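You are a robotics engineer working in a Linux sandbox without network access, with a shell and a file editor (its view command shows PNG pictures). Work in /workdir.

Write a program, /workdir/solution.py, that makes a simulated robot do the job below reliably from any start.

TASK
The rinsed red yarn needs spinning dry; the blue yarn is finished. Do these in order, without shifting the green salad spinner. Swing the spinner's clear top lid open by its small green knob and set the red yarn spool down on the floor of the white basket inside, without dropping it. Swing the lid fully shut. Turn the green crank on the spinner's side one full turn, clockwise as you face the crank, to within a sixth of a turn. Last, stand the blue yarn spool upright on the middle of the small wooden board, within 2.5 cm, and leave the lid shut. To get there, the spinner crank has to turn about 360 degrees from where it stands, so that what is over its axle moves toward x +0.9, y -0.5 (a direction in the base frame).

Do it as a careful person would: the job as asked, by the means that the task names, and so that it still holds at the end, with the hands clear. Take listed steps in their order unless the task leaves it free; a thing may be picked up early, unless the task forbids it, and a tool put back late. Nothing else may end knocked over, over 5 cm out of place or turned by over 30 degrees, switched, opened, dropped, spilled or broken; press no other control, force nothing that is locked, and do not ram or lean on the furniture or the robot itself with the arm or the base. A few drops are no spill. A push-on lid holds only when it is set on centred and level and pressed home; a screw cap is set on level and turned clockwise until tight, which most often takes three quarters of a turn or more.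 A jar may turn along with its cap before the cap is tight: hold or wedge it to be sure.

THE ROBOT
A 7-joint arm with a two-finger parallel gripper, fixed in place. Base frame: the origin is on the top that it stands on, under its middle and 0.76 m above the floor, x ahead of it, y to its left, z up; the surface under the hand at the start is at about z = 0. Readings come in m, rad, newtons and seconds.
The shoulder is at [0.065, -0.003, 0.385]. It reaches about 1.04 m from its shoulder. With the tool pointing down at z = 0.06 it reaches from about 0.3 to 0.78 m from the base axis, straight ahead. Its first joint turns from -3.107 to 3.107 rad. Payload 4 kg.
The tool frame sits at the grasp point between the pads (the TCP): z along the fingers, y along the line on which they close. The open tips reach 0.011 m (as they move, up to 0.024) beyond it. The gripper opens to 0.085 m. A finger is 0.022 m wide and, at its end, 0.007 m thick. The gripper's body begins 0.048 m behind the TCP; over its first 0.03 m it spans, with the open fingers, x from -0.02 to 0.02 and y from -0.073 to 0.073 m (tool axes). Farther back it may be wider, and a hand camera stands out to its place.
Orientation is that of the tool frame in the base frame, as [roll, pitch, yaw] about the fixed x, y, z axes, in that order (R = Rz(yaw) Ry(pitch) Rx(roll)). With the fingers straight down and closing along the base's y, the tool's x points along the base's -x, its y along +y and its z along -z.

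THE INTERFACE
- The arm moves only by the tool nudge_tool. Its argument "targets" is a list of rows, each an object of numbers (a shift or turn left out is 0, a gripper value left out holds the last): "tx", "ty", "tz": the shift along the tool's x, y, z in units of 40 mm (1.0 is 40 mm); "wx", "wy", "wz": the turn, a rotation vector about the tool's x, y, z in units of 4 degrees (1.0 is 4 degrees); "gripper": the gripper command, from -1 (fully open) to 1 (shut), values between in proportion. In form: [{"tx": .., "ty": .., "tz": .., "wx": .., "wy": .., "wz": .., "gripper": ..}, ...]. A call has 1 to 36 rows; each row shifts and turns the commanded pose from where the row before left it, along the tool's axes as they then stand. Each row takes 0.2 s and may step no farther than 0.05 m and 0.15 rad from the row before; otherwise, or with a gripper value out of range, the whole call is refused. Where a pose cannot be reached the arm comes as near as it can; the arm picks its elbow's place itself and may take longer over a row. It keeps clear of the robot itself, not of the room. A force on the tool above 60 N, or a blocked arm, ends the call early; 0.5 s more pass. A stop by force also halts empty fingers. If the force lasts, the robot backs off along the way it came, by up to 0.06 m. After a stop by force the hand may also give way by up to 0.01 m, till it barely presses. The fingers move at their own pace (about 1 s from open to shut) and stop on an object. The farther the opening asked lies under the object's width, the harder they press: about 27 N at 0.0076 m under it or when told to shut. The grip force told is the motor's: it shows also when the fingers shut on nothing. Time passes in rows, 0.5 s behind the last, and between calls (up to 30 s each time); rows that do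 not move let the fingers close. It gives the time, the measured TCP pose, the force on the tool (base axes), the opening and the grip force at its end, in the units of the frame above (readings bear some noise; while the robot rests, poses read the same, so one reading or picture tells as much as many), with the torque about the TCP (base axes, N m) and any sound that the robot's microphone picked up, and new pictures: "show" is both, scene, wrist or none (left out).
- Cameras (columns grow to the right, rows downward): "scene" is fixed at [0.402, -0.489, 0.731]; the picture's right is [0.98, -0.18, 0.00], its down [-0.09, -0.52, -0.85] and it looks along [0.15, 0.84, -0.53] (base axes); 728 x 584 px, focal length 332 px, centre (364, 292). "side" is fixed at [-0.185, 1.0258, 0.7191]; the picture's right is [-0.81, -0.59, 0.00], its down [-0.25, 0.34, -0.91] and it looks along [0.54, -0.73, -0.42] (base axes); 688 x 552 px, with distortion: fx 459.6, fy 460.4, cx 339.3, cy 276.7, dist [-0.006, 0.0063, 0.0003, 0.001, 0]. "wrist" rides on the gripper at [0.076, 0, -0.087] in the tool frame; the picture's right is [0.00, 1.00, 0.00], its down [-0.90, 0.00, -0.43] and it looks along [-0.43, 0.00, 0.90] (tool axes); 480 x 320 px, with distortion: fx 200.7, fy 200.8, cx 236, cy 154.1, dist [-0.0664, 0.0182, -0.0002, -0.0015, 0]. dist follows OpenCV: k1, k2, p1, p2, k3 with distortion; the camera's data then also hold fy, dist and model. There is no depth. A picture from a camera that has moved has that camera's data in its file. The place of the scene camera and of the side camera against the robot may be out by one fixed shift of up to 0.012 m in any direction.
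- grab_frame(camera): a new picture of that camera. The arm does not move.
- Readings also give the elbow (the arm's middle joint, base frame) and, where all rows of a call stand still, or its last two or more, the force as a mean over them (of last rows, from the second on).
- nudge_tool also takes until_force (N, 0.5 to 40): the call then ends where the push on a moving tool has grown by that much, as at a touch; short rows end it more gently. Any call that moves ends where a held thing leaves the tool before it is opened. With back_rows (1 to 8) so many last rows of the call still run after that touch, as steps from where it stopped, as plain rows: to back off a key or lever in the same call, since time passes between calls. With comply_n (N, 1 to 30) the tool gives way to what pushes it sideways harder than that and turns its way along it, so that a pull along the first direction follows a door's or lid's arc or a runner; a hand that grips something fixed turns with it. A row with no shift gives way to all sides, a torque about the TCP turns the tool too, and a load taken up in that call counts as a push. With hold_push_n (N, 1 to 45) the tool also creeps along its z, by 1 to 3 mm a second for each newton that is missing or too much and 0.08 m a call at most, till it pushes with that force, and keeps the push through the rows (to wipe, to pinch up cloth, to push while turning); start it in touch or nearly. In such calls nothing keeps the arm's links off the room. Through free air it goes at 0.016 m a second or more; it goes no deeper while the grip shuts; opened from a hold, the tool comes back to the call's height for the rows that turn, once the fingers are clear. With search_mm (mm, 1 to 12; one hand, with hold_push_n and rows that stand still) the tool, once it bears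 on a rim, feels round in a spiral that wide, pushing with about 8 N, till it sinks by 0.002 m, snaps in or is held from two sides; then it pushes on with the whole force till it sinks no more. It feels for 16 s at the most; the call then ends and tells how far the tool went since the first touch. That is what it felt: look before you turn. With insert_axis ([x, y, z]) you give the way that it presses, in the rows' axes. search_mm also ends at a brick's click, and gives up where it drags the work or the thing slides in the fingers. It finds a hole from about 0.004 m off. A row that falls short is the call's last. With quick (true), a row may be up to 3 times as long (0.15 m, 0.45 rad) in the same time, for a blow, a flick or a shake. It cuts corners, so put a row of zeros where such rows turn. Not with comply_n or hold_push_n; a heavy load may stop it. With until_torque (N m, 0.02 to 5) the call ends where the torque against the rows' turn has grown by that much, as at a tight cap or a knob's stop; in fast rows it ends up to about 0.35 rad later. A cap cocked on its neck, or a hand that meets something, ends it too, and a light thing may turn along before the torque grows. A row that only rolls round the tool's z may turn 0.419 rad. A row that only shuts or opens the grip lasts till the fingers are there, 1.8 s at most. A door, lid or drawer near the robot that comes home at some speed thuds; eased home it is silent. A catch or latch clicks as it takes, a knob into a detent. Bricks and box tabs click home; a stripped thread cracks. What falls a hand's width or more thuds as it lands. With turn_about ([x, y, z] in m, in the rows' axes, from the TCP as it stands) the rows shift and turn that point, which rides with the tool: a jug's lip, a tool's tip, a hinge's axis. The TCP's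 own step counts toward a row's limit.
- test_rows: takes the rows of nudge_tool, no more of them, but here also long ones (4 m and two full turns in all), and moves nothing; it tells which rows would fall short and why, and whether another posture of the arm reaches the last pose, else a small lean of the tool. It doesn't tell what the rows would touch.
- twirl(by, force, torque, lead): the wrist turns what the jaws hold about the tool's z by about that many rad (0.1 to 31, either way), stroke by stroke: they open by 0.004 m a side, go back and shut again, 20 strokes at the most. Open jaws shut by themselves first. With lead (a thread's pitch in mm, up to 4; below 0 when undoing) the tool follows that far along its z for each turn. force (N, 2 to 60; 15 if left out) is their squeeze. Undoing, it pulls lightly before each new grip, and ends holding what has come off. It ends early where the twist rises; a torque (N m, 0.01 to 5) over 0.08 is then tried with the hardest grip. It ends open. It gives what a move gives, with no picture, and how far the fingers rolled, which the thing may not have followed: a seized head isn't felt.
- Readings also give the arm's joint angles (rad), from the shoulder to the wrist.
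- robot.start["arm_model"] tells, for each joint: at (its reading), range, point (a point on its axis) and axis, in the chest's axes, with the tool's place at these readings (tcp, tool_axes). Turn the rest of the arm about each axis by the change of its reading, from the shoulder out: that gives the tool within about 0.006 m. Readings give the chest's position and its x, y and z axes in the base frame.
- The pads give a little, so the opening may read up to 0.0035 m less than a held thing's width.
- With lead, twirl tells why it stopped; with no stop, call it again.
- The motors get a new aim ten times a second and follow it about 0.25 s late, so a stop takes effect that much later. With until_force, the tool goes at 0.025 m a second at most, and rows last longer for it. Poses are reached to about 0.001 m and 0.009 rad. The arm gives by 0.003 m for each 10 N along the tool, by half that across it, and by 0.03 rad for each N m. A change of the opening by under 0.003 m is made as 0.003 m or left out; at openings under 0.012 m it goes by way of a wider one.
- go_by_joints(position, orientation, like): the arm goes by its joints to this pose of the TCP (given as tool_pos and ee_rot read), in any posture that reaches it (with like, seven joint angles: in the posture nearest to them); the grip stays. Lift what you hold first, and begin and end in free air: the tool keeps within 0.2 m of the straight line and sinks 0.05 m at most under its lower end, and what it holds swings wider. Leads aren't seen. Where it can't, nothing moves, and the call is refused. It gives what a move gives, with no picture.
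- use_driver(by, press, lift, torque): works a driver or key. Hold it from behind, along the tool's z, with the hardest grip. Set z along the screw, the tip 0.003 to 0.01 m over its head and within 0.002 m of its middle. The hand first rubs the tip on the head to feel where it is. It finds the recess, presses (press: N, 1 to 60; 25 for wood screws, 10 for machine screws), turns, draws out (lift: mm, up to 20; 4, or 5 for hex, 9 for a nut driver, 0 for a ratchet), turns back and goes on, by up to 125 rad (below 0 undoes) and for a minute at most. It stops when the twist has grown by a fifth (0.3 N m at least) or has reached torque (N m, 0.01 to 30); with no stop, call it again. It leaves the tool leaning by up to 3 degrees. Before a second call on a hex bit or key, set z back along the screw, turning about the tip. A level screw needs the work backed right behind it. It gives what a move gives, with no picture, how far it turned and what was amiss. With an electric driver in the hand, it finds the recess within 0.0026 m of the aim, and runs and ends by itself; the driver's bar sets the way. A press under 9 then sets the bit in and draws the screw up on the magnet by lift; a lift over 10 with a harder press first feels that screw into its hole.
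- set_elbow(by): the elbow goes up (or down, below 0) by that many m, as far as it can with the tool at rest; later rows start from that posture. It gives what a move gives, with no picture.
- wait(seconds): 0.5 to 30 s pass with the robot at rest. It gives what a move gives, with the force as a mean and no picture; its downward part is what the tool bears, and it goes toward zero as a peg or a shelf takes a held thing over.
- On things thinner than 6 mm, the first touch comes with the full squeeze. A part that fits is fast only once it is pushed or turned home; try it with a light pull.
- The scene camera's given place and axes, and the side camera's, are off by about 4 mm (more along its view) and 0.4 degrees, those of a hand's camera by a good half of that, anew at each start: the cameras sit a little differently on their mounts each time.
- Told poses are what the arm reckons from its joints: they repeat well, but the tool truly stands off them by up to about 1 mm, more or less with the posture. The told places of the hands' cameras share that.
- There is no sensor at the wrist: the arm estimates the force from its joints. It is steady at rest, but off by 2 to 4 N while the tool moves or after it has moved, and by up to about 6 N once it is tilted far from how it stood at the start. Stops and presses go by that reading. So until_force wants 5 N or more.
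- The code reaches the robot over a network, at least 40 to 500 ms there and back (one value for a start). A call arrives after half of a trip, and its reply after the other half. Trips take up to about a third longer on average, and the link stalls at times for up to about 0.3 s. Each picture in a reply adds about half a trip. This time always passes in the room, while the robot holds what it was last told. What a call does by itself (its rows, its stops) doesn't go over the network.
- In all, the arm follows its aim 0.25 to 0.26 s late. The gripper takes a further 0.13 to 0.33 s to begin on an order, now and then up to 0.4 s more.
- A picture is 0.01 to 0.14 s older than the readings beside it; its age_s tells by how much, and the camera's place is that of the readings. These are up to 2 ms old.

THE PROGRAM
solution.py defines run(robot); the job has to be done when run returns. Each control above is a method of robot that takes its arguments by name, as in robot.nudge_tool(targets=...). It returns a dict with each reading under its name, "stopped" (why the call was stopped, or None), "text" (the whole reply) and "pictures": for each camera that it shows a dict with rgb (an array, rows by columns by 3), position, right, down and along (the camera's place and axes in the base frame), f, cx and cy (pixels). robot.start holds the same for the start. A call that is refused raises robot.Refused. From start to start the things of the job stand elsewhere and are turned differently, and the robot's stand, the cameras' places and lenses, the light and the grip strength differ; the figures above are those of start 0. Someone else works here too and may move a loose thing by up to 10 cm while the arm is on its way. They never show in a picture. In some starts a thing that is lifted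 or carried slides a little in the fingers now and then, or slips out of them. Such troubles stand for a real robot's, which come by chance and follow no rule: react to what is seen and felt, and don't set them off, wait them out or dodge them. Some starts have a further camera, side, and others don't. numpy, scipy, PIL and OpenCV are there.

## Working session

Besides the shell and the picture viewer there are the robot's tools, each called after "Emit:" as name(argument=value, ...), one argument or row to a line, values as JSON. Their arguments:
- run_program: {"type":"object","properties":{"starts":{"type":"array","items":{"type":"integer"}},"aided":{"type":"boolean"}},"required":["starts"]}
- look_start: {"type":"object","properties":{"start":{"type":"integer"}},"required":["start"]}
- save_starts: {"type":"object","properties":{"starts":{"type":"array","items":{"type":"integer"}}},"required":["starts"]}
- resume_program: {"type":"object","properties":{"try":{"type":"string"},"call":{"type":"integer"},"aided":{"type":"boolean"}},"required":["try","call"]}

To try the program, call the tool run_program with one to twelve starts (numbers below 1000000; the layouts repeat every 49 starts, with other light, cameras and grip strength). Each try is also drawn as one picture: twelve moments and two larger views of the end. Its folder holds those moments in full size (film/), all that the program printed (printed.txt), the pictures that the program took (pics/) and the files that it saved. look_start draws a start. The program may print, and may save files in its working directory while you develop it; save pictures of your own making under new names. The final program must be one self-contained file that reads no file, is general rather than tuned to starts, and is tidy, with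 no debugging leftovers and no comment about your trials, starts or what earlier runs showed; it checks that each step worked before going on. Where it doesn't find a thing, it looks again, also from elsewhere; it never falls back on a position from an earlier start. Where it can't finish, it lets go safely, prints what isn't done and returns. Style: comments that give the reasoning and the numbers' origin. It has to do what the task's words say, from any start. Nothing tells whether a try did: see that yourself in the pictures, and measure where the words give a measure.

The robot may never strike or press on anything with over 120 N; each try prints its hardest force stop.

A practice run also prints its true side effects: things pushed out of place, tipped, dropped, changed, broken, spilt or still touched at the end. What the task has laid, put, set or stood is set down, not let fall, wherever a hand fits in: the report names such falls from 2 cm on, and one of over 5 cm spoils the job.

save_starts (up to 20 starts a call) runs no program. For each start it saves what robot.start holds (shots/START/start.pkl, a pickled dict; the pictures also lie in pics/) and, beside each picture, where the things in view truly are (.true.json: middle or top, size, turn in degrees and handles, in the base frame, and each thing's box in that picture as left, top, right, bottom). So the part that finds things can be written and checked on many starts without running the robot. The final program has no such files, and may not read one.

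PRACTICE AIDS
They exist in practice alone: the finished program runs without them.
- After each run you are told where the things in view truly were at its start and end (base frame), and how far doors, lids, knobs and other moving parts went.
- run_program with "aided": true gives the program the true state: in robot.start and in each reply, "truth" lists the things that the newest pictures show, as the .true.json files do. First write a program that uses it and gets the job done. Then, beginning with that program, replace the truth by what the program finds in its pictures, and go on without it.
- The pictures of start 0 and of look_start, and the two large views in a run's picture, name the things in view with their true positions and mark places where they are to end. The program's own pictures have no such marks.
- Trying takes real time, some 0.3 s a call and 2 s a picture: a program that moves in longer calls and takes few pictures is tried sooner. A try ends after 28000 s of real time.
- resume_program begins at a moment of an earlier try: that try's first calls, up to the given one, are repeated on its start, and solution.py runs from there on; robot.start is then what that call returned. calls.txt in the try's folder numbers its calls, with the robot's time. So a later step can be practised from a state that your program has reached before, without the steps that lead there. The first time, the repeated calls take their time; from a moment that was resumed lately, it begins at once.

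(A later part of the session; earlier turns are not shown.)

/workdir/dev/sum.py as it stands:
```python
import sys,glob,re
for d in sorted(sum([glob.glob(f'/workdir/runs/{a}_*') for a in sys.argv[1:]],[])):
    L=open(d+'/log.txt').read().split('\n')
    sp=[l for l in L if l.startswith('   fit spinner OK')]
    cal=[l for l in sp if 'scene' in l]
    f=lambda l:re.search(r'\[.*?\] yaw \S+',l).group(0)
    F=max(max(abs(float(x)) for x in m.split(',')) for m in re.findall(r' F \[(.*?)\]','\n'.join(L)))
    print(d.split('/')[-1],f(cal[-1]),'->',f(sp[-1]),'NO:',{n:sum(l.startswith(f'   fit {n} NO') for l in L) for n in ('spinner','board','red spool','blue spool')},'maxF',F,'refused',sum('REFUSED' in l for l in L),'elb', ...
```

Emit:
run_program(
  starts=[61,160,357,995,2712,6388,19619,54459,122521,343022,735024,931016],
)

```text
start 61: the program ran to its end; ended at 363 s after 184 calls; force stops 0; side effects: none; picture: runs/018_start61/film.png
truly, at the start (base frame, m): spinner lid middle [0.449, 0.19, 0.246], turned to -0.0 degrees (shut 0.0, open 95.0); yarn spool middle [0.728, 0.011, 0.045], turned 27.0 degrees; spinner basket top [0.449, 0.193, 0.119], turned 5.0 degrees; spinner crank middle [0.623, 0.21, 0.045], turned to -0.0 degrees (shut 0.0, open 360.0); yarn spool middle [0.601, -0.151, 0.045], turned -151.0 degrees; breakfast board middle [0.885, -0.144, 0.006], turned 66.0 degrees
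truly, at the end (base frame, m): spinner lid middle [0.449, 0.191, 0.246], turned to -0.0 degrees (shut 0.0, open 95.0); yarn spool middle [0.448, 0.192, 0.164], turned -36.0 degrees; spinner crank middle [0.622, 0.213, 0.045], turned to 353.6 degrees (shut 0.0, open 360.0); yarn spool middle [0.886, -0.144, 0.057], turned 128.0 degrees; breakfast board middle [0.885, -0.144, 0.006], turned 66.0 degrees
truly, parts that move: spinner lid turns from 0 (shut) to 95 (open) degrees: -0 at the start, -0 to 91.5 on the way, -0 at the end; spinner crank turns from 0 (shut) to 360 (open) degrees: -0 at the start, -0 to 353.6 on the way, 353.6 at the end; spinner basket turns from 0 (shut) to 360 (open) degrees: -0 at the start, -0 to 2121.9 on the way, 2121.9 at the end; spinner basket turns from 0 (shut) to 360 (open) degrees: -0 at the start, -0 to 1806.1 on the way, 1806.1 at the end; spinner basket turns from 0 (shut) to 360 (open) degrees: 0 at the start, 0 to 0.8 on the way, 0.8 at the end; spinner basket turns from 0 (shut) to 360 (open) degrees: 0.8 at the start, 0.8 to 0.8 on the way, 0.8 at the end; spinner basket turns from 0 (shut) to 360 (open) degrees: 0.8 at the start, 0.8 to 352 on the way, 351.3 at the end; spinner basket turns from 0 (shut) to 360 (open) degrees: 702.3 at the start, 700.5 to 702.3 on the way, 700.5 at the end
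All done.

start 160: the program ran to its end; ended at 647 s after 292 calls; force stops 0; side effects: none; picture: runs/018_start160/film.png
truly, at the start (base frame, m): spinner lid middle [0.672, 0.175, 0.246], turned to -0.0 degrees (shut 0.0, open 95.0); yarn spool middle [0.612, -0.083, 0.045], turned 161.0 degrees; spinner crank middle [0.555, 0.304, 0.045], turned to -0.0 degrees (shut 0.0, open 360.0); yarn spool middle [0.392, 0.066, 0.045], turned 48.0 degrees; breakfast board middle [0.363, -0.407, 0.006], turned -43.0 degrees
truly, at the end (base frame, m): spinner lid middle [0.676, 0.177, 0.246], turned to -0.0 degrees (shut 0.0, open 95.0); yarn spool middle [0.673, 0.177, 0.164], turned 43.0 degrees; spinner crank middle [0.559, 0.307, 0.045], turned to 360.3 degrees (shut 0.0, open 360.0); yarn spool middle [0.362, -0.409, 0.057], turned 27.0 degrees; breakfast board middle [0.363, -0.407, 0.006], turned -43.0 degrees
truly, parts that move: spinner lid turns from 0 (shut) to 95 (open) degrees: -0 at the start, -0 to 91.1 on the way, -0 at the end; spinner crank turns from 0 (shut) to 360 (open) degrees: -0 at the start, -0.2 to 360.5 on the way, 360.3 at the end; spinner basket turns from 0 (shut) to 360 (open) degrees: -0 at the start, -0 to -0 on the way, -0 at the end; spinner basket turns from 0 (shut) to 360 (open) degrees: -0 at the start, -1.4 to 2161.9 on the way, 2161.9 at the end; spinner basket turns from 0 (shut) to 360 (open) degrees: -0 at the start, -1.4 to -0 on the way, -1.4 at the end; spinner basket turns from 0 (shut) to 360 (open) degrees: 342.3 at the start, 341.5 to 702.3 on the way, 701.1 at the end; spinner basket turns from 0 (shut) to 360 (open) degrees: 1050.5 at the start, 1050.5 to 1052.1 on the way, 1051.9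 at the end; spinner basket turns from 0 (shut) to 360 (open) degrees: 1429.7 at the start, 1429.7 to 1429.8 on the way, 1429.8 at the end
Trying to set the red spool into the basket: the red spool is not in the basket.
Trying to set the red spool into the basket: the red spool is nowhere to be seen.
All done.

start 357: the program ran to its end; ended at 394 s after 205 calls; force stops 0; side effects: none; picture: runs/018_start357/film.png
truly, at the start (base frame, m): spinner lid middle [0.732, 0.342, 0.246], turned to -0.0 degrees (shut 0.0, open 95.0); yarn spool middle [0.604, 0.023, 0.045], turned -147.0 degrees; spinner basket top [0.733, 0.339, 0.119], turned -153.0 degrees; spinner crank middle [0.577, 0.261, 0.045], turned to -0.0 degrees (shut 0.0, open 360.0); yarn spool middle [0.351, 0.222, 0.045], turned 163.0 degrees; breakfast board middle [0.374, -0.133, 0.006], turned 30.0 degrees
truly, at the end (base frame, m): spinner lid middle [0.73, 0.344, 0.246], turned to -0.0 degrees (shut 0.0, open 95.0); yarn spool middle [0.735, 0.344, 0.164], turned 89.0 degrees; spinner crank middle [0.575, 0.264, 0.045], turned to 359.3 degrees (shut 0.0, open 360.0); yarn spool middle [0.377, -0.134, 0.057], turned 139.0 degrees; breakfast board middle [0.374, -0.133, 0.006], turned 30.0 degrees
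truly, parts that move: spinner lid turns from 0 (shut) to 95 (open) degrees: -0 at the start, -0 to 90.9 on the way, -0 at the end; spinner crank turns from 0 (shut) to 360 (open) degrees: -0 at the start, -0.1 to 359.3 on the way, 359.3 at the end; spinner basket turns from 0 (shut) to 360 (open) degrees: -0 at the start, -0 to -0 on the way, 0 at the end; spinner basket turns from 0 (shut) to 360 (open) degrees: 0 at the start, -0.2 to 1055.3 on the way, 1051.8 at the end; spinner basket turns from 0 (shut) to 360 (open) degrees: 0 at the start, -0.7 to 2155.7 on the way, 2155.7 at the end; spinner basket turns from 0 (shut) to 360 (open) degrees: 344.9 at the start, 344 to 1418.2 on the way, 1418.1 at the end; spinner basket turns from 0 (shut) to 360 (open) degrees: 1415.2 at the start, 1415.2 to 1415.2 on the way, 1415.2 at the end; spinner basket turns from 0 (shut) to 360 (open) degrees: 1784.8 at the start, 1784.8 to 2155.7 on the way, 2155.7 at the end
All done.

start 995: the program ran to its end; ended at 356 s after 183 calls; force stops 0; side effects: none; picture: runs/018_start995/film.png
truly, at the start (base frame, m): spinner lid middle [0.426, 0.016, 0.246], turned to -0.0 degrees (shut 0.0, open 95.0); yarn spool middle [0.47, 0.331, 0.045], turned 43.0 degrees; spinner basket top [0.424, 0.015, 0.119], turned 125.0 degrees; spinner crank middle [0.323, 0.158, 0.045], turned to -0.0 degrees (shut 0.0, open 360.0); yarn spool middle [0.728, 0.297, 0.045], turned 15.0 degrees; breakfast board middle [0.517, 0.641, 0.006], turned 70.0 degrees
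truly, at the end (base frame, m): spinner lid middle [0.422, 0.013, 0.246], turned to -0.0 degrees (shut 0.0, open 95.0); yarn spool middle [0.419, 0.015, 0.164], turned -17.0 degrees; spinner basket top [0.42, 0.012, 0.119], turned 158.0 degrees; spinner crank middle [0.323, 0.156, 0.045], turned to 365.4 degrees (shut 0.0, open 360.0); yarn spool middle [0.514, 0.646, 0.057], turned 88.0 degrees; breakfast board middle [0.517, 0.641, 0.006], turned 70.0 degrees
truly, parts that move: spinner lid turns from 0 (shut) to 95 (open) degrees: -0 at the start, -0 to 91.5 on the way, -0 at the end; spinner crank turns from 0 (shut) to 360 (open) degrees: -0 at the start, -0.1 to 365.4 on the way, 365.4 at the end; spinner basket turns from 0 (shut) to 360 (open) degrees: -0 at the start, -0 to -0 on the way, -0 at the end; spinner basket turns from 0 (shut) to 360 (open) degrees: -0 at the start, -0 to 0.2 on the way, 0.2 at the end; spinner basket turns from 0 (shut) to 360 (open) degrees: 0.2 at the start, 0.2 to 715.6 on the way, 715.6 at the end; spinner basket turns from 0 (shut) to 360 (open) degrees: 0.2 at the start, -0.7 to 2192.5 on the way, 2192.5 at the end; spinner basket turns from 0 (shut) to 360 (open) degrees: 356 at the start, 356 to 356 on the way, 356 at the end; spinner basket turns from 0 (shut) to 360 (open) degrees: 355.7 at the start, 355.7 to 355.7 on the way, 355.7 at the end
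All done.

start 2712: the program ran to its end; ended at 392 s after 185 calls; force stops 0; side effects: none; picture: runs/018_start2712/film.png
truly, at the start (base frame, m): spinner lid middle [0.434, 0.016, 0.246], turned to -0.0 degrees (shut 0.0, open 95.0); yarn spool middle [0.672, -0.303, 0.045], turned -31.0 degrees; spinner basket top [0.433, 0.019, 0.119], turned 25.0 degrees; spinner crank middle [0.591, 0.092, 0.045], turned to -0.0 degrees (shut 0.0, open 360.0); yarn spool middle [0.297, -0.36, 0.045], turned 151.0 degrees; breakfast board middle [0.699, -0.464, 0.006], turned -38.0 degrees
truly, at the end (base frame, m): spinner lid middle [0.436, 0.015, 0.246], turned to -0.0 degrees (shut 0.0, open 95.0); yarn spool middle [0.436, 0.015, 0.164], turned 97.0 degrees; spinner basket top [0.434, 0.018, 0.119], turned 25.0 degrees; spinner crank middle [0.593, 0.091, 0.045], turned to 360.0 degrees (shut 0.0, open 360.0); yarn spool middle [0.701, -0.463, 0.057], turned -53.0 degrees; breakfast board middle [0.699, -0.464, 0.006], turned -38.0 degrees
truly, parts that move: spinner lid turns from 0 (shut) to 95 (open) degrees: -0 at the start, -0 to 91.6 on the way, -0 at the end; spinner crank turns from 0 (shut) to 360 (open) degrees: -0 at the start, -0 to 360 on the way, 360 at the end; spinner basket turns from 0 (shut) to 360 (open) degrees: -0 at the start, -0 to -0 on the way, -0 at the end; spinner basket turns from 0 (shut) to 360 (open) degrees: 0 at the start, 0 to 2160.1 on the way, 2160.1 at the end; spinner basket turns from 0 (shut) to 360 (open) degrees: 0 at the start, 0 to 0.3 on the way, 0.2 at the end; spinner basket turns from 0 (shut) to 360 (open) degrees: 0.2 at the start, 0.2 to 0.4 on the way, 0.4 at the end; spinner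 basket turns from 0 (shut) to 360 (open) degrees: 360.2 at the start, 359.2 to 360.2 on the way, 359.2 at the end; spinner basket turns from 0 (shut) to 360 (open) degrees: 359.7 at the start, 359.7 to 359.7 on the way, 359.7 at the end
All done.

start 6388: the program ran to its end; ended at 453 s after 200 calls; force stops 0; side effects: none; picture: runs/018_start6388/film.png
truly, at the start (base frame, m): spinner lid middle [0.533, 0.086, 0.246], turned to -0.0 degrees (shut 0.0, open 95.0); yarn spool middle [0.721, -0.028, 0.045], turned 45.0 degrees; spinner basket top [0.53, 0.088, 0.119], turned 64.0 degrees; spinner crank middle [0.607, 0.244, 0.045], turned to -0.0 degrees (shut 0.0, open 360.0); yarn spool middle [0.525, -0.33, 0.045], turned 26.0 degrees; breakfast board middle [0.885, -0.004, 0.006], turned 37.0 degrees
truly, at the end (base frame, m): spinner lid middle [0.53, 0.088, 0.246], turned to -0.0 degrees (shut 0.0, open 95.0); yarn spool middle [0.528, 0.09, 0.164], turned 76.0 degrees; spinner crank middle [0.605, 0.245, 0.045], turned to 359.6 degrees (shut 0.0, open 360.0); yarn spool middle [0.887, -0.001, 0.057], turned -30.0 degrees; breakfast board middle [0.885, -0.004, 0.006], turned 37.0 degrees; spinner basket middle [0.528, 0.089, 0.146], turned to 2157.4 degrees (shut 0.0, open 360.0); salad spinner middle [0.527, 0.093, 0.125], turned 63.0 degrees
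truly, parts that move: spinner lid turns from 0 (shut) to 95 (open) degrees: -0 at the start, -0 to 91.7 on the way, -0 at the end; spinner crank turns from 0 (shut) to 360 (open) degrees: -0 at the start, -0.5 to 359.6 on the way, 359.6 at the end; spinner basket turns from 0 (shut) to 360 (open) degrees: -0 at the start, -0 to -0 on the way, 0 at the end; spinner basket turns from 0 (shut) to 360 (open) degrees: 0 at the start, 0 to 0 on the way, 0 at the end; spinner basket turns from 0 (shut) to 360 (open) degrees: 0 at the start, -2.8 to 2157.4 on the way, 2157.4 at the end; spinner basket turns from 0 (shut) to 360 (open) degrees: 0 at the start, 0 to 0 on the way, 0 at the end; spinner basket turns from 0 (shut) to 360 (open) degrees: 312.2 at the start, 312.1 to 312.2 on the way, 312.1 at the end; spinner basket turns from 0 (shut) to 360 (open) degrees: 675.4 at the start, 673.9 to 1759.8 on the way, 1759.8 at the end
All done.

start 19619: the program ran to its end; ended at 352 s after 183 calls; force stops 0; side effects: none; picture: runs/018_start19619/film.png
truly, at the start (base frame, m): spinner lid middle [0.482, 0.013, 0.246], turned to -0.0 degrees (shut 0.0, open 95.0); yarn spool middle [0.44, 0.43, 0.045], turned 129.0 degrees; spinner basket top [0.482, 0.016, 0.119], turned -11.0 degrees; spinner crank middle [0.653, -0.018, 0.045], turned to -0.0 degrees (shut 0.0, open 360.0); yarn spool middle [0.731, 0.191, 0.045], turned 14.0 degrees; breakfast board middle [0.558, 0.513, 0.006], turned -134.0 degrees
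truly, at the end (base frame, m): spinner lid middle [0.48, 0.011, 0.246], turned to -0.0 degrees (shut 0.0, open 95.0); yarn spool middle [0.479, 0.014, 0.164], turned -61.0 degrees; spinner basket top [0.481, 0.014, 0.119], turned -40.0 degrees; spinner crank middle [0.653, -0.017, 0.045], turned to 355.3 degrees (shut 0.0, open 360.0); yarn spool middle [0.558, 0.515, 0.057], turned 15.0 degrees; breakfast board middle [0.558, 0.513, 0.006], turned -134.0 degrees
truly, parts that move: spinner lid turns from 0 (shut) to 95 (open) degrees: -0 at the start, -0 to 91.4 on the way, -0 at the end; spinner crank turns from 0 (shut) to 360 (open) degrees: -0 at the start, -0 to 355.3 on the way, 355.3 at the end; spinner basket turns from 0 (shut) to 360 (open) degrees: -0 at the start, -0 to -0 on the way, -0 at the end; spinner basket turns from 0 (shut) to 360 (open) degrees: 0 at the start, 0 to 0.3 on the way, 0.3 at the end; spinner basket turns from 0 (shut) to 360 (open) degrees: 0.3 at the start, 0 to 0.3 on the way, 0 at the end; spinner basket turns from 0 (shut) to 360 (open) degrees: 366.7 at the start, 366.1 to 366.7 on the way, 366.1 at the end; spinner basket turns from 0 (shut) to 360 (open) degrees: 717.4 at the start, 717.4 to 2131.7 on the way, 2131.7 at the end; spinner basket turns from 0 (shut) to 360 (open) degrees: 718.4 at the start, 718.1 to 1078.3 on the way, 1078.3 at the end
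All done.

start 54459: the program ran to its end; ended at 385 s after 192 calls; force stops 0; side effects: none; picture: runs/018_start54459/film.png
truly, at the start (base frame, m): spinner lid middle [0.48, 0.06, 0.246], turned to -0.0 degrees (shut 0.0, open 95.0); yarn spool middle [0.747, -0.08, 0.045], turned 58.0 degrees; spinner basket top [0.477, 0.061, 0.119], turned 56.0 degrees; spinner crank middle [0.575, 0.206, 0.045], turned to -0.0 degrees (shut 0.0, open 360.0); yarn spool middle [0.686, -0.168, 0.045], turned 60.0 degrees; breakfast board middle [0.888, 0.013, 0.006], turned 106.0 degrees
truly, at the end (base frame, m): spinner lid middle [0.479, 0.061, 0.246], turned to -0.0 degrees (shut 0.0, open 95.0); yarn spool middle [0.478, 0.064, 0.164], turned 135.0 degrees; spinner basket top [0.477, 0.063, 0.119], turned 26.0 degrees; spinner crank middle [0.575, 0.207, 0.045], turned to 355.3 degrees (shut 0.0, open 360.0); yarn spool middle [0.888, 0.015, 0.057], turned 2.0 degrees; breakfast board middle [0.888, 0.013, 0.006], turned 106.0 degrees; spinner basket middle [0.477, 0.063, 0.146], turned to 2132.1 degrees (shut 0.0, open 360.0); salad spinner middle [0.476, 0.066, 0.125], turned 54.0 degrees
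truly, parts that move: spinner lid turns from 0 (shut) to 95 (open) degrees: -0 at the start, -0 to 91.7 on the way, -0 at the end; spinner crank turns from 0 (shut) to 360 (open) degrees: -0 at the start, -0 to 355.3 on the way, 355.3 at the end; spinner basket turns from 0 (shut) to 360 (open) degrees: -0 at the start, -0 to -0 on the way, 0 at the end; spinner basket turns from 0 (shut) to 360 (open) degrees: 0 at the start, -0.1 to 2132.1 on the way, 2132.1 at the end; spinner basket turns from 0 (shut) to 360 (open) degrees: 0 at the start, -0.1 to 2132.1 on the way, 2132.1 at the end; spinner basket turns from 0 (shut) to 360 (open) degrees: -0.1 at the start, -0.1 to -0.1 on the way, -0.1 at the end; spinner basket turns from 0 (shut) to 360 (open) degrees: -0.1 at the start, -0.1 to -0.1 on the way, -0.1 at the end; spinner basket turns from 0 (shut) to 360 (open) degrees: 367.4 at the start, 367.1 to 367.4 on the way, 367.1 at the end
All done.

start 122521: the program ran to its end; ended at 361 s after 191 calls; force stops 0; side effects: none; picture: runs/018_start122521/film.png
truly, at the start (base frame, m): spinner lid middle [0.551, 0.083, 0.246], turned to -0.0 degrees (shut 0.0, open 95.0); yarn spool middle [0.866, 0.015, 0.045], turned 162.0 degrees; spinner basket top [0.549, 0.085, 0.119], turned 41.0 degrees; spinner crank middle [0.68, 0.2, 0.045], turned to -0.0 degrees (shut 0.0, open 360.0); yarn spool middle [0.617, -0.287, 0.045], turned -180.0 degrees; breakfast board middle [0.879, -0.172, 0.006], turned -54.0 degrees
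truly, at the end (base frame, m): spinner lid middle [0.552, 0.082, 0.246], turned to -0.0 degrees (shut 0.0, open 95.0); yarn spool middle [0.554, 0.093, 0.164], turned -142.0 degrees; spinner basket top [0.55, 0.084, 0.119], turned -21.0 degrees; spinner crank middle [0.677, 0.204, 0.045], turned to 349.8 degrees (shut 0.0, open 360.0); yarn spool middle [0.874, -0.178, 0.057], turned -110.0 degrees; breakfast board middle [0.879, -0.172, 0.006], turned -54.0 degrees; spinner basket middle [0.55, 0.084, 0.146], turned to 2098.9 degrees (shut 0.0, open 360.0); salad spinner middle [0.55, 0.087, 0.125], turned 40.0 degrees
truly, parts that move: spinner lid turns from 0 (shut) to 95 (open) degrees: -0 at the start, -0 to 91.2 on the way, -0 at the end; spinner crank turns from 0 (shut) to 360 (open) degrees: -0 at the start, -0.2 to 349.8 on the way, 349.8 at the end; spinner basket turns from 0 (shut) to 360 (open) degrees: -0 at the start, -0 to -0 on the way, -0 at the end; spinner basket turns from 0 (shut) to 360 (open) degrees: 0 at the start, 0 to 352.5 on the way, 352.5 at the end; spinner basket turns from 0 (shut) to 360 (open) degrees: 0 at the start, -0.9 to 1081.4 on the way, 1081.4 at the end; spinner basket turns from 0 (shut) to 360 (open) degrees: 0 at the start, -0.9 to 0 on the way, -0.9 at the end; spinner basket turns from 0 (shut) to 360 (open) degrees: 354.6 at the start, 352.2 to 354.6 on the way, 352.2 at the end; spinner basket turns from 0 (shut) to 360 (open) degrees: 714.1 at the start, 714.1 to 714.2 on the way, 714.2 at the end
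All done.

start 343022: the program ran to its end; ended at 365 s after 182 calls; force stops 0; side effects: none; picture: runs/018_start343022/film.png
truly, at the start (base frame, m): spinner lid middle [0.438, 0.101, 0.246], turned to -0.0 degrees (shut 0.0, open 95.0); yarn spool middle [0.503, 0.491, 0.045], turned -91.0 degrees; spinner crank middle [0.588, 0.19, 0.045], turned to -0.0 degrees (shut 0.0, open 360.0); yarn spool middle [0.782, 0.28, 0.045], turned 72.0 degrees; breakfast board middle [0.631, 0.6, 0.006], turned 103.0 degrees
truly, at the end (base frame, m): spinner lid middle [0.438, 0.104, 0.246], turned to -0.0 degrees (shut 0.0, open 95.0); yarn spool middle [0.437, 0.108, 0.164], turned -29.0 degrees; spinner crank middle [0.59, 0.19, 0.045], turned to 361.7 degrees (shut 0.0, open 360.0); yarn spool middle [0.63, 0.599, 0.057], turned 142.0 degrees; breakfast board middle [0.631, 0.6, 0.006], turned 103.0 degrees
truly, parts that move: spinner lid turns from 0 (shut) to 95 (open) degrees: -0 at the start, -0 to 92.2 on the way, -0 at the end; spinner crank turns from 0 (shut) to 360 (open) degrees: -0 at the start, -0.9 to 361.7 on the way, 361.7 at the end; spinner basket turns from 0 (shut) to 360 (open) degrees: -0 at the start, -0 to -0 on the way, -0 at the end; spinner basket turns from 0 (shut) to 360 (open) degrees: -0 at the start, -5.1 to 1811.6 on the way, 1811.6 at the end; spinner basket turns from 0 (shut) to 360 (open) degrees: 0 at the start, 0 to 0 on the way, -0 at the end; spinner basket turns from 0 (shut) to 360 (open) degrees: -0 at the start, -0 to -0 on the way, -0 at the end; spinner basket turns from 0 (shut) to 360 (open) degrees: 715.3 at the start, 715.3 to 1085.1 on the way, 1085.1 at the end; spinner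 basket turns from 0 (shut) to 360 (open) degrees: 1447.3 at the start, 1447.1 to 1447.3 on the way, 1447.1 at the end
All done.

start 735024: the program ran to its end; ended at 638 s after 310 calls; force stops 0; side effects: none; picture: runs/018_start735024/film.png
truly, at the start (base frame, m): spinner lid middle [0.569, 0.293, 0.246], turned to -0.0 degrees (shut 0.0, open 95.0); yarn spool middle [0.805, 0.128, 0.045], turned -13.0 degrees; spinner basket top [0.569, 0.291, 0.119], turned -175.0 degrees; spinner crank middle [0.395, 0.276, 0.045], turned to -0.0 degrees (shut 0.0, open 360.0); yarn spool middle [0.696, -0.036, 0.045], turned 147.0 degrees; breakfast board middle [0.919, 0.006, 0.006], turned 118.0 degrees
truly, at the end (base frame, m): spinner lid middle [0.58, 0.15, 0.382], turned to 91.9 degrees (shut 0.0, open 95.0); yarn spool middle [0.572, 0.281, 0.164], turned -142.0 degrees; spinner basket top [0.569, 0.291, 0.119], turned -175.0 degrees; spinner crank middle [0.395, 0.276, 0.045], turned to 0.1 degrees (shut 0.0, open 360.0); yarn spool middle [0.696, -0.036, 0.045], turned 147.0 degrees; breakfast board middle [0.919, 0.006, 0.006], turned 118.0 degrees
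truly, parts that move: spinner lid turns from 0 (shut) to 95 (open) degrees: -0 at the start, -0 to 91.9 on the way, 91.9 at the end; spinner crank turns from 0 (shut) to 360 (open) degrees: -0 at the start, -0 to 0.1 on the way, 0.1 at the end; spinner basket turns from 0 (shut) to 360 (open) degrees: -0 at the start, -0 to 0.7 on the way, 0.7 at the end; spinner basket turns from 0 (shut) to 360 (open) degrees: -0 at the start, -0 to 0.7 on the way, 0.7 at the end
Trying to set the red spool into the basket: the red spool is nowhere to be seen.
Trying to set the red spool into the basket: the red spool is nowhere to be seen.
Trying to set the red spool into the basket: the red spool is nowhere to be seen.
Trying to set the red spool into the basket: the red spool is nowhere to be seen.
Trying to set the red spool into the basket: the red spool is nowhere to be seen.
Not done: set the red spool into the basket; shut the lid; turn the crank; stand the blue spool on the board.

start 931016: the program ran to its end; ended at 394 s after 191 calls; force stops 0; side effects: none; picture: runs/018_start931016/film.png
truly, at the start (base frame, m): spinner lid middle [0.53, 0.163, 0.246], turned to -0.0 degrees (shut 0.0, open 95.0); yarn spool middle [0.815, 0.195, 0.045], turned 60.0 degrees; spinner basket top [0.528, 0.161, 0.119], turned 131.0 degrees; spinner crank middle [0.412, 0.292, 0.045], turned to -0.0 degrees (shut 0.0, open 360.0); yarn spool middle [0.794, -0.131, 0.045], turned 60.0 degrees; breakfast board middle [0.891, 0.035, 0.006], turned 42.0 degrees
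truly, at the end (base frame, m): spinner lid middle [0.53, 0.162, 0.246], turned to -0.0 degrees (shut 0.0, open 95.0); yarn spool middle [0.532, 0.139, 0.164], turned -9.0 degrees; spinner crank middle [0.412, 0.29, 0.045], turned to 360.6 degrees (shut 0.0, open 360.0); yarn spool middle [0.892, 0.034, 0.057], turned 70.0 degrees; breakfast board middle [0.891, 0.035, 0.006], turned 42.0 degrees; spinner basket middle [0.528, 0.16, 0.146], turned to 2163.3 degrees (shut 0.0, open 360.0); salad spinner middle [0.524, 0.16, 0.125], turned 132.0 degrees
truly, parts that move: spinner lid turns from 0 (shut) to 95 (open) degrees: -0 at the start, -0 to 91.4 on the way, -0 at the end; spinner crank turns from 0 (shut) to 360 (open) degrees: -0 at the start, -0.1 to 360.6 on the way, 360.6 at the end; spinner basket turns from 0 (shut) to 360 (open) degrees: -0 at the start, -0 to -0 on the way, -0 at the end; spinner basket turns from 0 (shut) to 360 (open) degrees: -0 at the start, -0.5 to 2163.3 on the way, 2163.3 at the end; spinner basket turns from 0 (shut) to 360 (open) degrees: 0.3 at the start, 0.3 to 0.3 on the way, 0.3 at the end
All done.
```

```bash
cd /workdir; python dev/sum.py 018; for r in 735024 160; do echo == $r; awk '/load_red\/put\/release/{f=1} f' runs/018_start$r/log.txt | grep -v "fit spinner\|fit board\|fit blue" | awk '/fit red/{print prev; print; prev=""; next} {prev=substr($0,1,110)}' | grep . | head -42 | cut -c1-130; done
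```

```text
018_start122521 [ 0.5484  0.0824 -0.0005] yaw 41.1 -> [ 0.5497  0.0813 -0.0005] yaw 40.3 NO: {'spinner': 0, 'board': 0, 'red spool': 0, 'blue spool': 0} maxF 5.4 refused 0 elb 0.010 lookouts 0 cpu 59.7
018_start160 [ 0.6711  0.1743 -0.001 ] yaw 131.0 -> [ 0.6754  0.1767 -0.001 ] yaw 131.0 NO: {'spinner': 0, 'board': 0, 'red spool': 41, 'blue spool': 13} maxF 4.7 refused 0 elb 0.032 lookouts 15 cpu 141.
018_start19619 [ 0.4809  0.0145 -0.0004] yaw -10.9 -> [ 0.4794  0.013  -0.0004] yaw -11.6 NO: {'spinner': 0, 'board': 0, 'red spool': 0, 'blue spool': 0} maxF 11.2 refused 1 elb 0.019 lookouts 0 cpu 60.5
018_start2712 [0.4326 0.0165 0.0002] yaw 24.4 -> [0.434  0.0152 0.0002] yaw 24.6 NO: {'spinner': 0, 'board': 0, 'red spool': 0, 'blue spool': 0} maxF 6.6 refused 0 elb 0.019 lookouts 0 cpu 61.2
018_start343022 [ 0.4353  0.104  -0.0008] yaw 29.8 -> [ 0.4349  0.107  -0.0008] yaw 28.9 NO: {'spinner': 0, 'board': 0, 'red spool': 3, 'blue spool': 0} maxF 8.7 refused 0 elb 0.007 lookouts 0 cpu 67.9
018_start357 [ 0.7313  0.3408 -0.0011] yaw -153.5 -> [ 0.7291  0.3429 -0.0011] yaw -154.2 NO: {'spinner': 0, 'board': 0, 'red spool': 0, 'blue spool': 0} maxF 4.8 refused 1 elb 0.009 lookouts 0 cpu 61.3
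018_start54459 [ 0.4793  0.062  -0.0004] yaw 55.5 -> [ 0.4789  0.0637 -0.0004] yaw 54.1 NO: {'spinner': 0, 'board': 0, 'red spool': 0, 'blue spool': 0} maxF 7.5 refused 0 elb 0.009 lookouts 0 cpu 62.8
018_start61 [ 0.4481  0.1922 -0.0013] yaw 5.6 -> [ 0.4476  0.1926 -0.0013] yaw 4.5 NO: {'spinner': 0, 'board': 0, 'red spool': 0, 'blue spool': 0} maxF 10.5 refused 0 elb 0.009 lookouts 0 cpu 61.9
018_start6388 [ 0.531   0.0887 -0.0002] yaw 64.1 -> [ 0.5281  0.0903 -0.0002] yaw 63.3 NO: {'spinner': 0, 'board': 0, 'red spool': 0, 'blue spool': 0} maxF 5.2 refused 0 elb 0.007 lookouts 0 cpu 60.0
018_start735024 [ 0.5685  0.2917 -0.0008] yaw -175.2 -> [ 0.568   0.292  -0.0008] yaw -175.2 NO: {'spinner': 0, 'board': 0, 'red spool': 73, 'blue spool': 28} maxF 4.9 refused 2 elb 0.008 lookouts 46 cpu 158.
018_start931016 [ 0.5293  0.1608 -0.0006] yaw 131.4 -> [ 0.5298  0.1595 -0.0006] yaw 132.0 NO: {'spinner': 0, 'board': 0, 'red spool': 0, 'blue spool': 0} maxF 7.9 refused 0 elb 0.012 lookouts 0 cpu 60.4
018_start995 [ 0.4235  0.014  -0.0008] yaw 125.3 -> [ 0.4197  0.0108 -0.0008] yaw 125.9 NO: {'spinner': 8, 'board': 0, 'red spool': 0, 'blue spool': 0} maxF 9.2 refused 0 elb 0.035 lookouts 0 cpu 78.9
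== 735024
70 load_red/put nudge 7 t 162.8 [0.5596, 0.3133, 0.2874] F [0.7, 2.4, -0.6] op 0.0852 0.1 q [0.709, 0.841, -0.
   fit red spool NO 3 [0.5713 0.2824 0.1632] yaw 111.9 tilt 0 d 1.8  to 76/105 fo 0/11 ya 3/41 
   fit red spool NO 3 [0.5484 0.2718 0.1632] yaw 18.7 tilt 0 d 2.8  to 10/110 fo 0/13 ya 0/50 
   fit red spool NO 3 [0.9242 0.2259 0.0292] yaw 135.8 tilt 90 d 7.0  to 2/50 fo 2/37 ya 0/101 
74 load_red/check/inspect/close_by/viewpoints/travel go_by 0 t 174.3 [0.5217, 0.3496, 0.3562] F [2.7, 4.1, -2.
   fit red spool NO 3 [0.5716 0.2821 0.1632] yaw 111.9 tilt 0 d 1.4  to 55/84 fo 0/22 ya 22/60 
   fit red spool NO 3 [0.5716 0.2821 0.1632] yaw -180.0 tilt 0 d 7.5  to 55/84 fo 0/20 ya 22/61 
   fit red spool NO 3 [ 0.6974 -0.0351  0.0442] yaw 60.6 tilt 0 d 8.6  to 53/53 fo 23/24 ya 0/59 
79 load_red/check/inspect/close_by/viewpoints/travel go_by 0 t 188.1 [0.4566, 0.2927, 0.365] F [1.2, 1.9, -0.1
   fit red spool NO 3 [0.5714 0.2814 0.1632] yaw 111.9 tilt 0 d 1.2  to 50/80 fo 6/23 ya 26/65 
   fit red spool NO 3 [0.601  0.3087 0.1482] yaw 111.2 tilt 90 d 7.1  to 3/31 fo 8/26 ya 6/82 
   fit red spool NO 3 [0.4436 0.699  0.0292] yaw -34.6 tilt 90 d 2.9  to 12/48 fo 3/8 ya 0/61 
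86 load_red/check/inspect/lookouts/travel go_by 0 t 205.6 [0.4662, 0.0009, 0.736] F [1.0, 2.4, -0.6] op 0.0852
   fit red spool NO 3 [0.5723 0.2807 0.1632] yaw 111.9 tilt 0 d 0.5  to 22/56 fo 0/15 ya 3/51 
   fit red spool NO 3 [0.5991 0.323  0.1482] yaw 18.7 tilt 90 d 2.9  to 0/4 fo 4/54 ya 0/40 
   fit red spool NO 3 [ 0.6994 -0.0355  0.0442] yaw 30.8 tilt 0 d 7.3  to 67/67 fo 23/25 ya 0/62 
91 load_red/check/inspect/lookouts/travel go_by 0 t 215.9 [0.3419, 0.2922, 0.7354] F [0.1, 2.1, -0.8] op 0.085
   fit red spool NO 3 [0.5721 0.2829 0.1632] yaw 111.9 tilt 0 d 1.8  to 26/56 fo 0/13 ya 9/49 
   fit red spool NO 3 [0.5812 0.2873 0.1482] yaw -41.2 tilt 90 d 4.2  to 0/12 fo 3/23 ya 5/64 
   fit red spool NO 3 [ 0.6977 -0.0342  0.0442] yaw 168.3 tilt 0 d 9.9  to 58/58 fo 21/23 ya 0/58 
97 load_red/check/inspect/lookouts/travel go_by 0 t 229.2 [0.3437, -0.291, 0.7357] F [3.5, 2.6, -2.4] op 0.085
   fit red spool NO 3 [0.5723 0.2827 0.1632] yaw 111.9 tilt 0 d 1.7  to 9/41 fo 0/13 ya 3/42 
   fit red spool NO 3 [0.5478 0.2621 0.1632] yaw -39.5 tilt 0 d 3.2  to 7/45 fo 0/11 ya 0/51 
   fit red spool NO 3 [ 0.8642 -0.0503  0.0562] yaw 37.9 tilt 0 d 7.0  to 15/43 fo 12/12 ya 0/70 
102 load_red/check/inspect/viewpoints/travel go_by 0 t 239.9 [0.4782, -0.0048, 0.509] F [-0.8, 1.3, -2.4] op 0
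   fit red spool NO 3 [0.5723 0.2827 0.1632] yaw 111.9 tilt 0 d 1.6  to 8/60 fo 0/13 ya 2/59 
   fit red spool NO 3 [0.5478 0.2613 0.1632] yaw -120.2 tilt 0 d 4.1  to 8/65 fo 0/13 ya 0/66 
   fit red spool NO 3 [ 0.698  -0.0369  0.0442] yaw -104.7 tilt 0 d 7.8  to 94/96 fo 20/28 ya 0/77 
110 load_red/check/inspect/viewpoints/travel go_by 0 t 257.7 [0.3091, 0.3916, 0.5405] F [2.4, 0.9, 0.2] op 0.0
   fit red spool NO 3 [0.5707 0.2821 0.1632] yaw 111.9 tilt 0 d 2.1  to 30/59 fo 1/16 ya 21/60 
   fit red spool NO 3 [0.5703 0.2821 0.1632] yaw -29.0 tilt 0 d 6.0  to 30/59 fo 1/14 ya 21/60 
   fit red spool NO 3 [0.5705 0.2821 0.1632] yaw -90.9 tilt 0 d 6.1  to 31/59 fo 0/12 ya 20/60 
115 load_red/inspect/close_by/viewpoints/travel go_by 0 t 267.7 [0.5095, 0.3279, 0.3576] F [-0.4, 1.8, -0.9] o
   fit red spool NO 3 [0.5714 0.2819 0.1632] yaw 111.9 tilt 0 d 1.4  to 56/85 fo 2/21 ya 23/62 
   fit red spool NO 3 [0.5714 0.282  0.1632] yaw -78.1 tilt 0 d 9.1  to 56/85 fo 2/21 ya 23/63 
   fit red spool OK 3 [ 0.6976 -0.0367  0.0442] yaw 138.3 tilt 0 d 8.5  to 21/22 fo 0/0 ya 0/3 
122 load_red/pick/approach/travel go_by 0 t 285.2 [0.7019, -0.0352, 0.1738] F [-0.3, 1.9, -0.6] op 0.0852 0.0 
   fit red spool NO 3 [ 0.6976 -0.0367  0.0442] yaw 138.3 tilt 0 d 0.0  to 0/0 fo 0/0 ya 0/0 
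126 load_red/pick/approach/check/inspect/close_by/viewpoints/travel go_by 0 t 293.7 [0.6813, -0.0989, 0.2424] 
   fit red spool NO 3 [ 0.6976 -0.0367  0.0442] yaw 138.3 tilt 0 d 0.0  to 0/0 fo 0/0 ya 0/0 
132 load_red/pick/approach/check/inspect/close_by/viewpoints/travel go_by 0 t 305.9 [0.5603, -0.0878, 0.2007] 
   fit red spool NO 3 [ 0.696  -0.0353  0.0442] yaw 138.3 tilt 0 d 2.2  to 82/93 fo 32/37 ya 0/87 
== 160
69 load_red/put nudge 7 t 162.0 [0.6623, 0.1998, 0.2909] F [-0.4, -1.7, -2.0] op 0.0851 0.1 q [0.517, 0.911, 0
   fit red spool NO 3 [0.6721 0.1753 0.163 ] yaw 106.9 tilt 0 d 1.5  to 89/114 fo 0/15 ya 7/55 
   fit red spool NO 3 [0.7445 0.1344 0.148 ] yaw -67.6 tilt 90 d 0.9  to 14/34 fo 1/86 ya 8/122 
   fit red spool OK 3 [0.3912 0.0656 0.044 ] yaw -173.0 tilt 0 d 10.2  to 30/31 fo 0/0 ya 0/3 
77 load_red/inspect/close_by/viewpoints/travel go_by 0 t 185.5 [0.407, -0.0623, 0.2112] F [0.0, -0.8, -2.1] op
   fit red spool NO 3 [0.3923 0.0667 0.044 ] yaw -173.0 tilt 0 d 1.5  to 68/68 fo 22/22 ya 0/59 
   fit red spool NO 3 [0.3924 0.0667 0.044 ] yaw 58.0 tilt 0 d 10.0  to 67/67 fo 24/24 ya 0/58 
   fit red spool NO 3 [0.3922 0.0666 0.044 ] yaw 172.7 tilt 0 d 9.0  to 69/69 fo 23/23 ya 0/59 
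83 load_red/inspect/close_by/viewpoints/travel go_by 0 t 204.2 [0.3293, 0.1594, 0.2388] F [-0.1, -0.9, -0.2] o
   fit red spool NO 3 [0.3932 0.0682 0.044 ] yaw -173.0 tilt 0 d 3.2  to 52/63 fo 37/37 ya 0/83 
   fit red spool NO 3 [0.3932 0.0681 0.044 ] yaw 17.6 tilt 0 d 8.0  to 55/63 fo 35/35 ya 0/85 
   fit red spool NO 3 [ 0.3646 -0.3362  0.029 ] yaw -155.1 tilt 90 d 1.6  to 0/3 fo 10/37 ya 0/71 
89 load_red/inspect/lookouts/travel go_by 0 t 217.5 [0.4656, 0.0013, 0.7357] F [-1.0, -0.8, -2.2] op 0.0851 0.
   fit red spool OK 3 [0.393  0.0662 0.044 ] yaw -173.0 tilt 0 d 1.9  to 17/17 fo 0/0 ya 0/0 
94 load_red/inspect/close_by/viewpoints/travel go_by 0 t 228.0 [0.3966, -0.0597, 0.2093] F [0.0, -0.7, -0.3] o
   fit red spool NO 3 [0.3925 0.0668 0.044 ] yaw -173.0 tilt 0 d 0.8  to 19/45 fo 4/9 ya 0/21 
   fit red spool NO 3 [0.3941 0.0671 0.044 ] yaw 64.3 tilt 0 d 10.4  to 57/57 fo 22/22 ya 0/58 
   fit red spool NO 3 [0.3943 0.0671 0.044 ] yaw -39.6 tilt 0 d 10.1  to 57/57 fo 22/22 ya 0/58 
101 load_red/inspect/close_by/viewpoints/travel go_by 0 t 246.7 [0.3407, 0.1493, 0.2398] F [-0.1, -0.7, -0.9] 
   fit red spool NO 3 [0.393  0.0677 0.044 ] yaw -173.0 tilt 0 d 1.5  to 78/79 fo 34/34 ya 0/87 
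   fit red spool NO 3 [0.393  0.0677 0.044 ] yaw 155.5 tilt 0 d 9.0  to 79/81 fo 35/35 ya 0/86 
   fit red spool NO 3 [0.393  0.0677 0.044 ] yaw 125.5 tilt 0 d 8.8  to 79/81 fo 35/35 ya 0/86 
107 load_red/inspect/lookouts/travel go_by 0 t 258.7 [0.3418, 0.2917, 0.7357] F [0.3, -1.2, -1.5] op 0.0851 0.
   fit red spool NO 3 [0.393  0.0649 0.044 ] yaw -173.0 tilt 0 d 1.3  to 73/73 fo 22/22 ya 0/64 
   fit red spool NO 3 [0.393  0.0647 0.044 ] yaw -38.2 tilt 0 d 9.7  to 74/74 fo 21/21 ya 0/64 
   fit red spool NO 3 [0.3929 0.065  0.044 ] yaw 6.2 tilt 0 d 8.9  to 73/73 fo 22/22 ya 0/64 
113 load_red/inspect/lookouts/travel go_by 0 t 273.0 [0.3438, -0.29, 0.7359] F [0.1, -1.4, -1.1] op 0.0851 0.1
   fit red spool NO 3 [0.3956 0.0648 0.044 ] yaw -173.0 tilt 0 d 2.9  to 57/57 fo 22/22 ya 0/58 
   fit red spool NO 3 [0.3949 0.0673 0.044 ] yaw 82.1 tilt 0 d 9.2  to 57/57 fo 23/23 ya 0/58 
   fit red spool NO 3 [0.673  0.1702 0.163 ] yaw -20.9 tilt 0 d 16.0  to 57/66 fo 0/18 ya 12/70 
118 load_red/inspect/viewpoints/travel go_by 0 t 283.6 [0.5225, -0.0612, 0.5431] F [-0.6, -0.9, -1.4] op 0.085
   fit red spool NO 3 [0.3957 0.0645 0.044 ] yaw -173.0 tilt 0 d 3.1  to 57/57 fo 22/22 ya 0/58 
   fit red spool NO 3 [0.391  0.0657 0.044 ] yaw 67.4 tilt 0 d 7.6  to 61/61 fo 23/23 ya 0/59 
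   fit red spool NO 3 [0.6688 0.1741 0.163 ] yaw 26.3 tilt 0 d 7.3  to 63/69 fo 1/24 ya 9/74 
126 load_red/inspect/viewpoints/travel go_by 0 t 303.1 [0.4636, 0.3849, 0.5247] F [0.1, -1.7, -1.7] op 0.0851 
   fit red spool NO 3 [0.393  0.0662 0.044 ] yaw -173.0 tilt 0 d 0.0  to 0/0 fo 0/0 ya 0/0 
131 load_red/inspect/close_by/viewpoints/travel go_by 0 t 314.7 [0.3413, 0.1907, 0.2071] F [-0.5, -0.6, -0.6] 
   fit red spool NO 3 [0.394  0.0671 0.044 ] yaw -173.0 tilt 0 d 1.3  to 73/78 fo 29/29 ya 0/81 
   fit red spool NO 3 [0.3939 0.0671 0.044 ] yaw -159.8 tilt 0 d 9.7  to 74/79 fo 31/31 ya 0/79 
   fit red spool NO 3 [0.3939 0.0671 0.044 ] yaw 171.8 tilt 0 d 9.5  to 73/78 fo 29/29 ya 0/81 
139 load_red/inspect/close_by/viewpoints/travel go_by 0 t 333.5 [0.3907, -0.0237, 0.2551] F [-1.3, -0.1, -1.0]
   fit red spool NO 3 [0.3935 0.0666 0.044 ] yaw -173.0 tilt 0 d 0.6  to 33/41 fo 12/12 ya 0/29 
```

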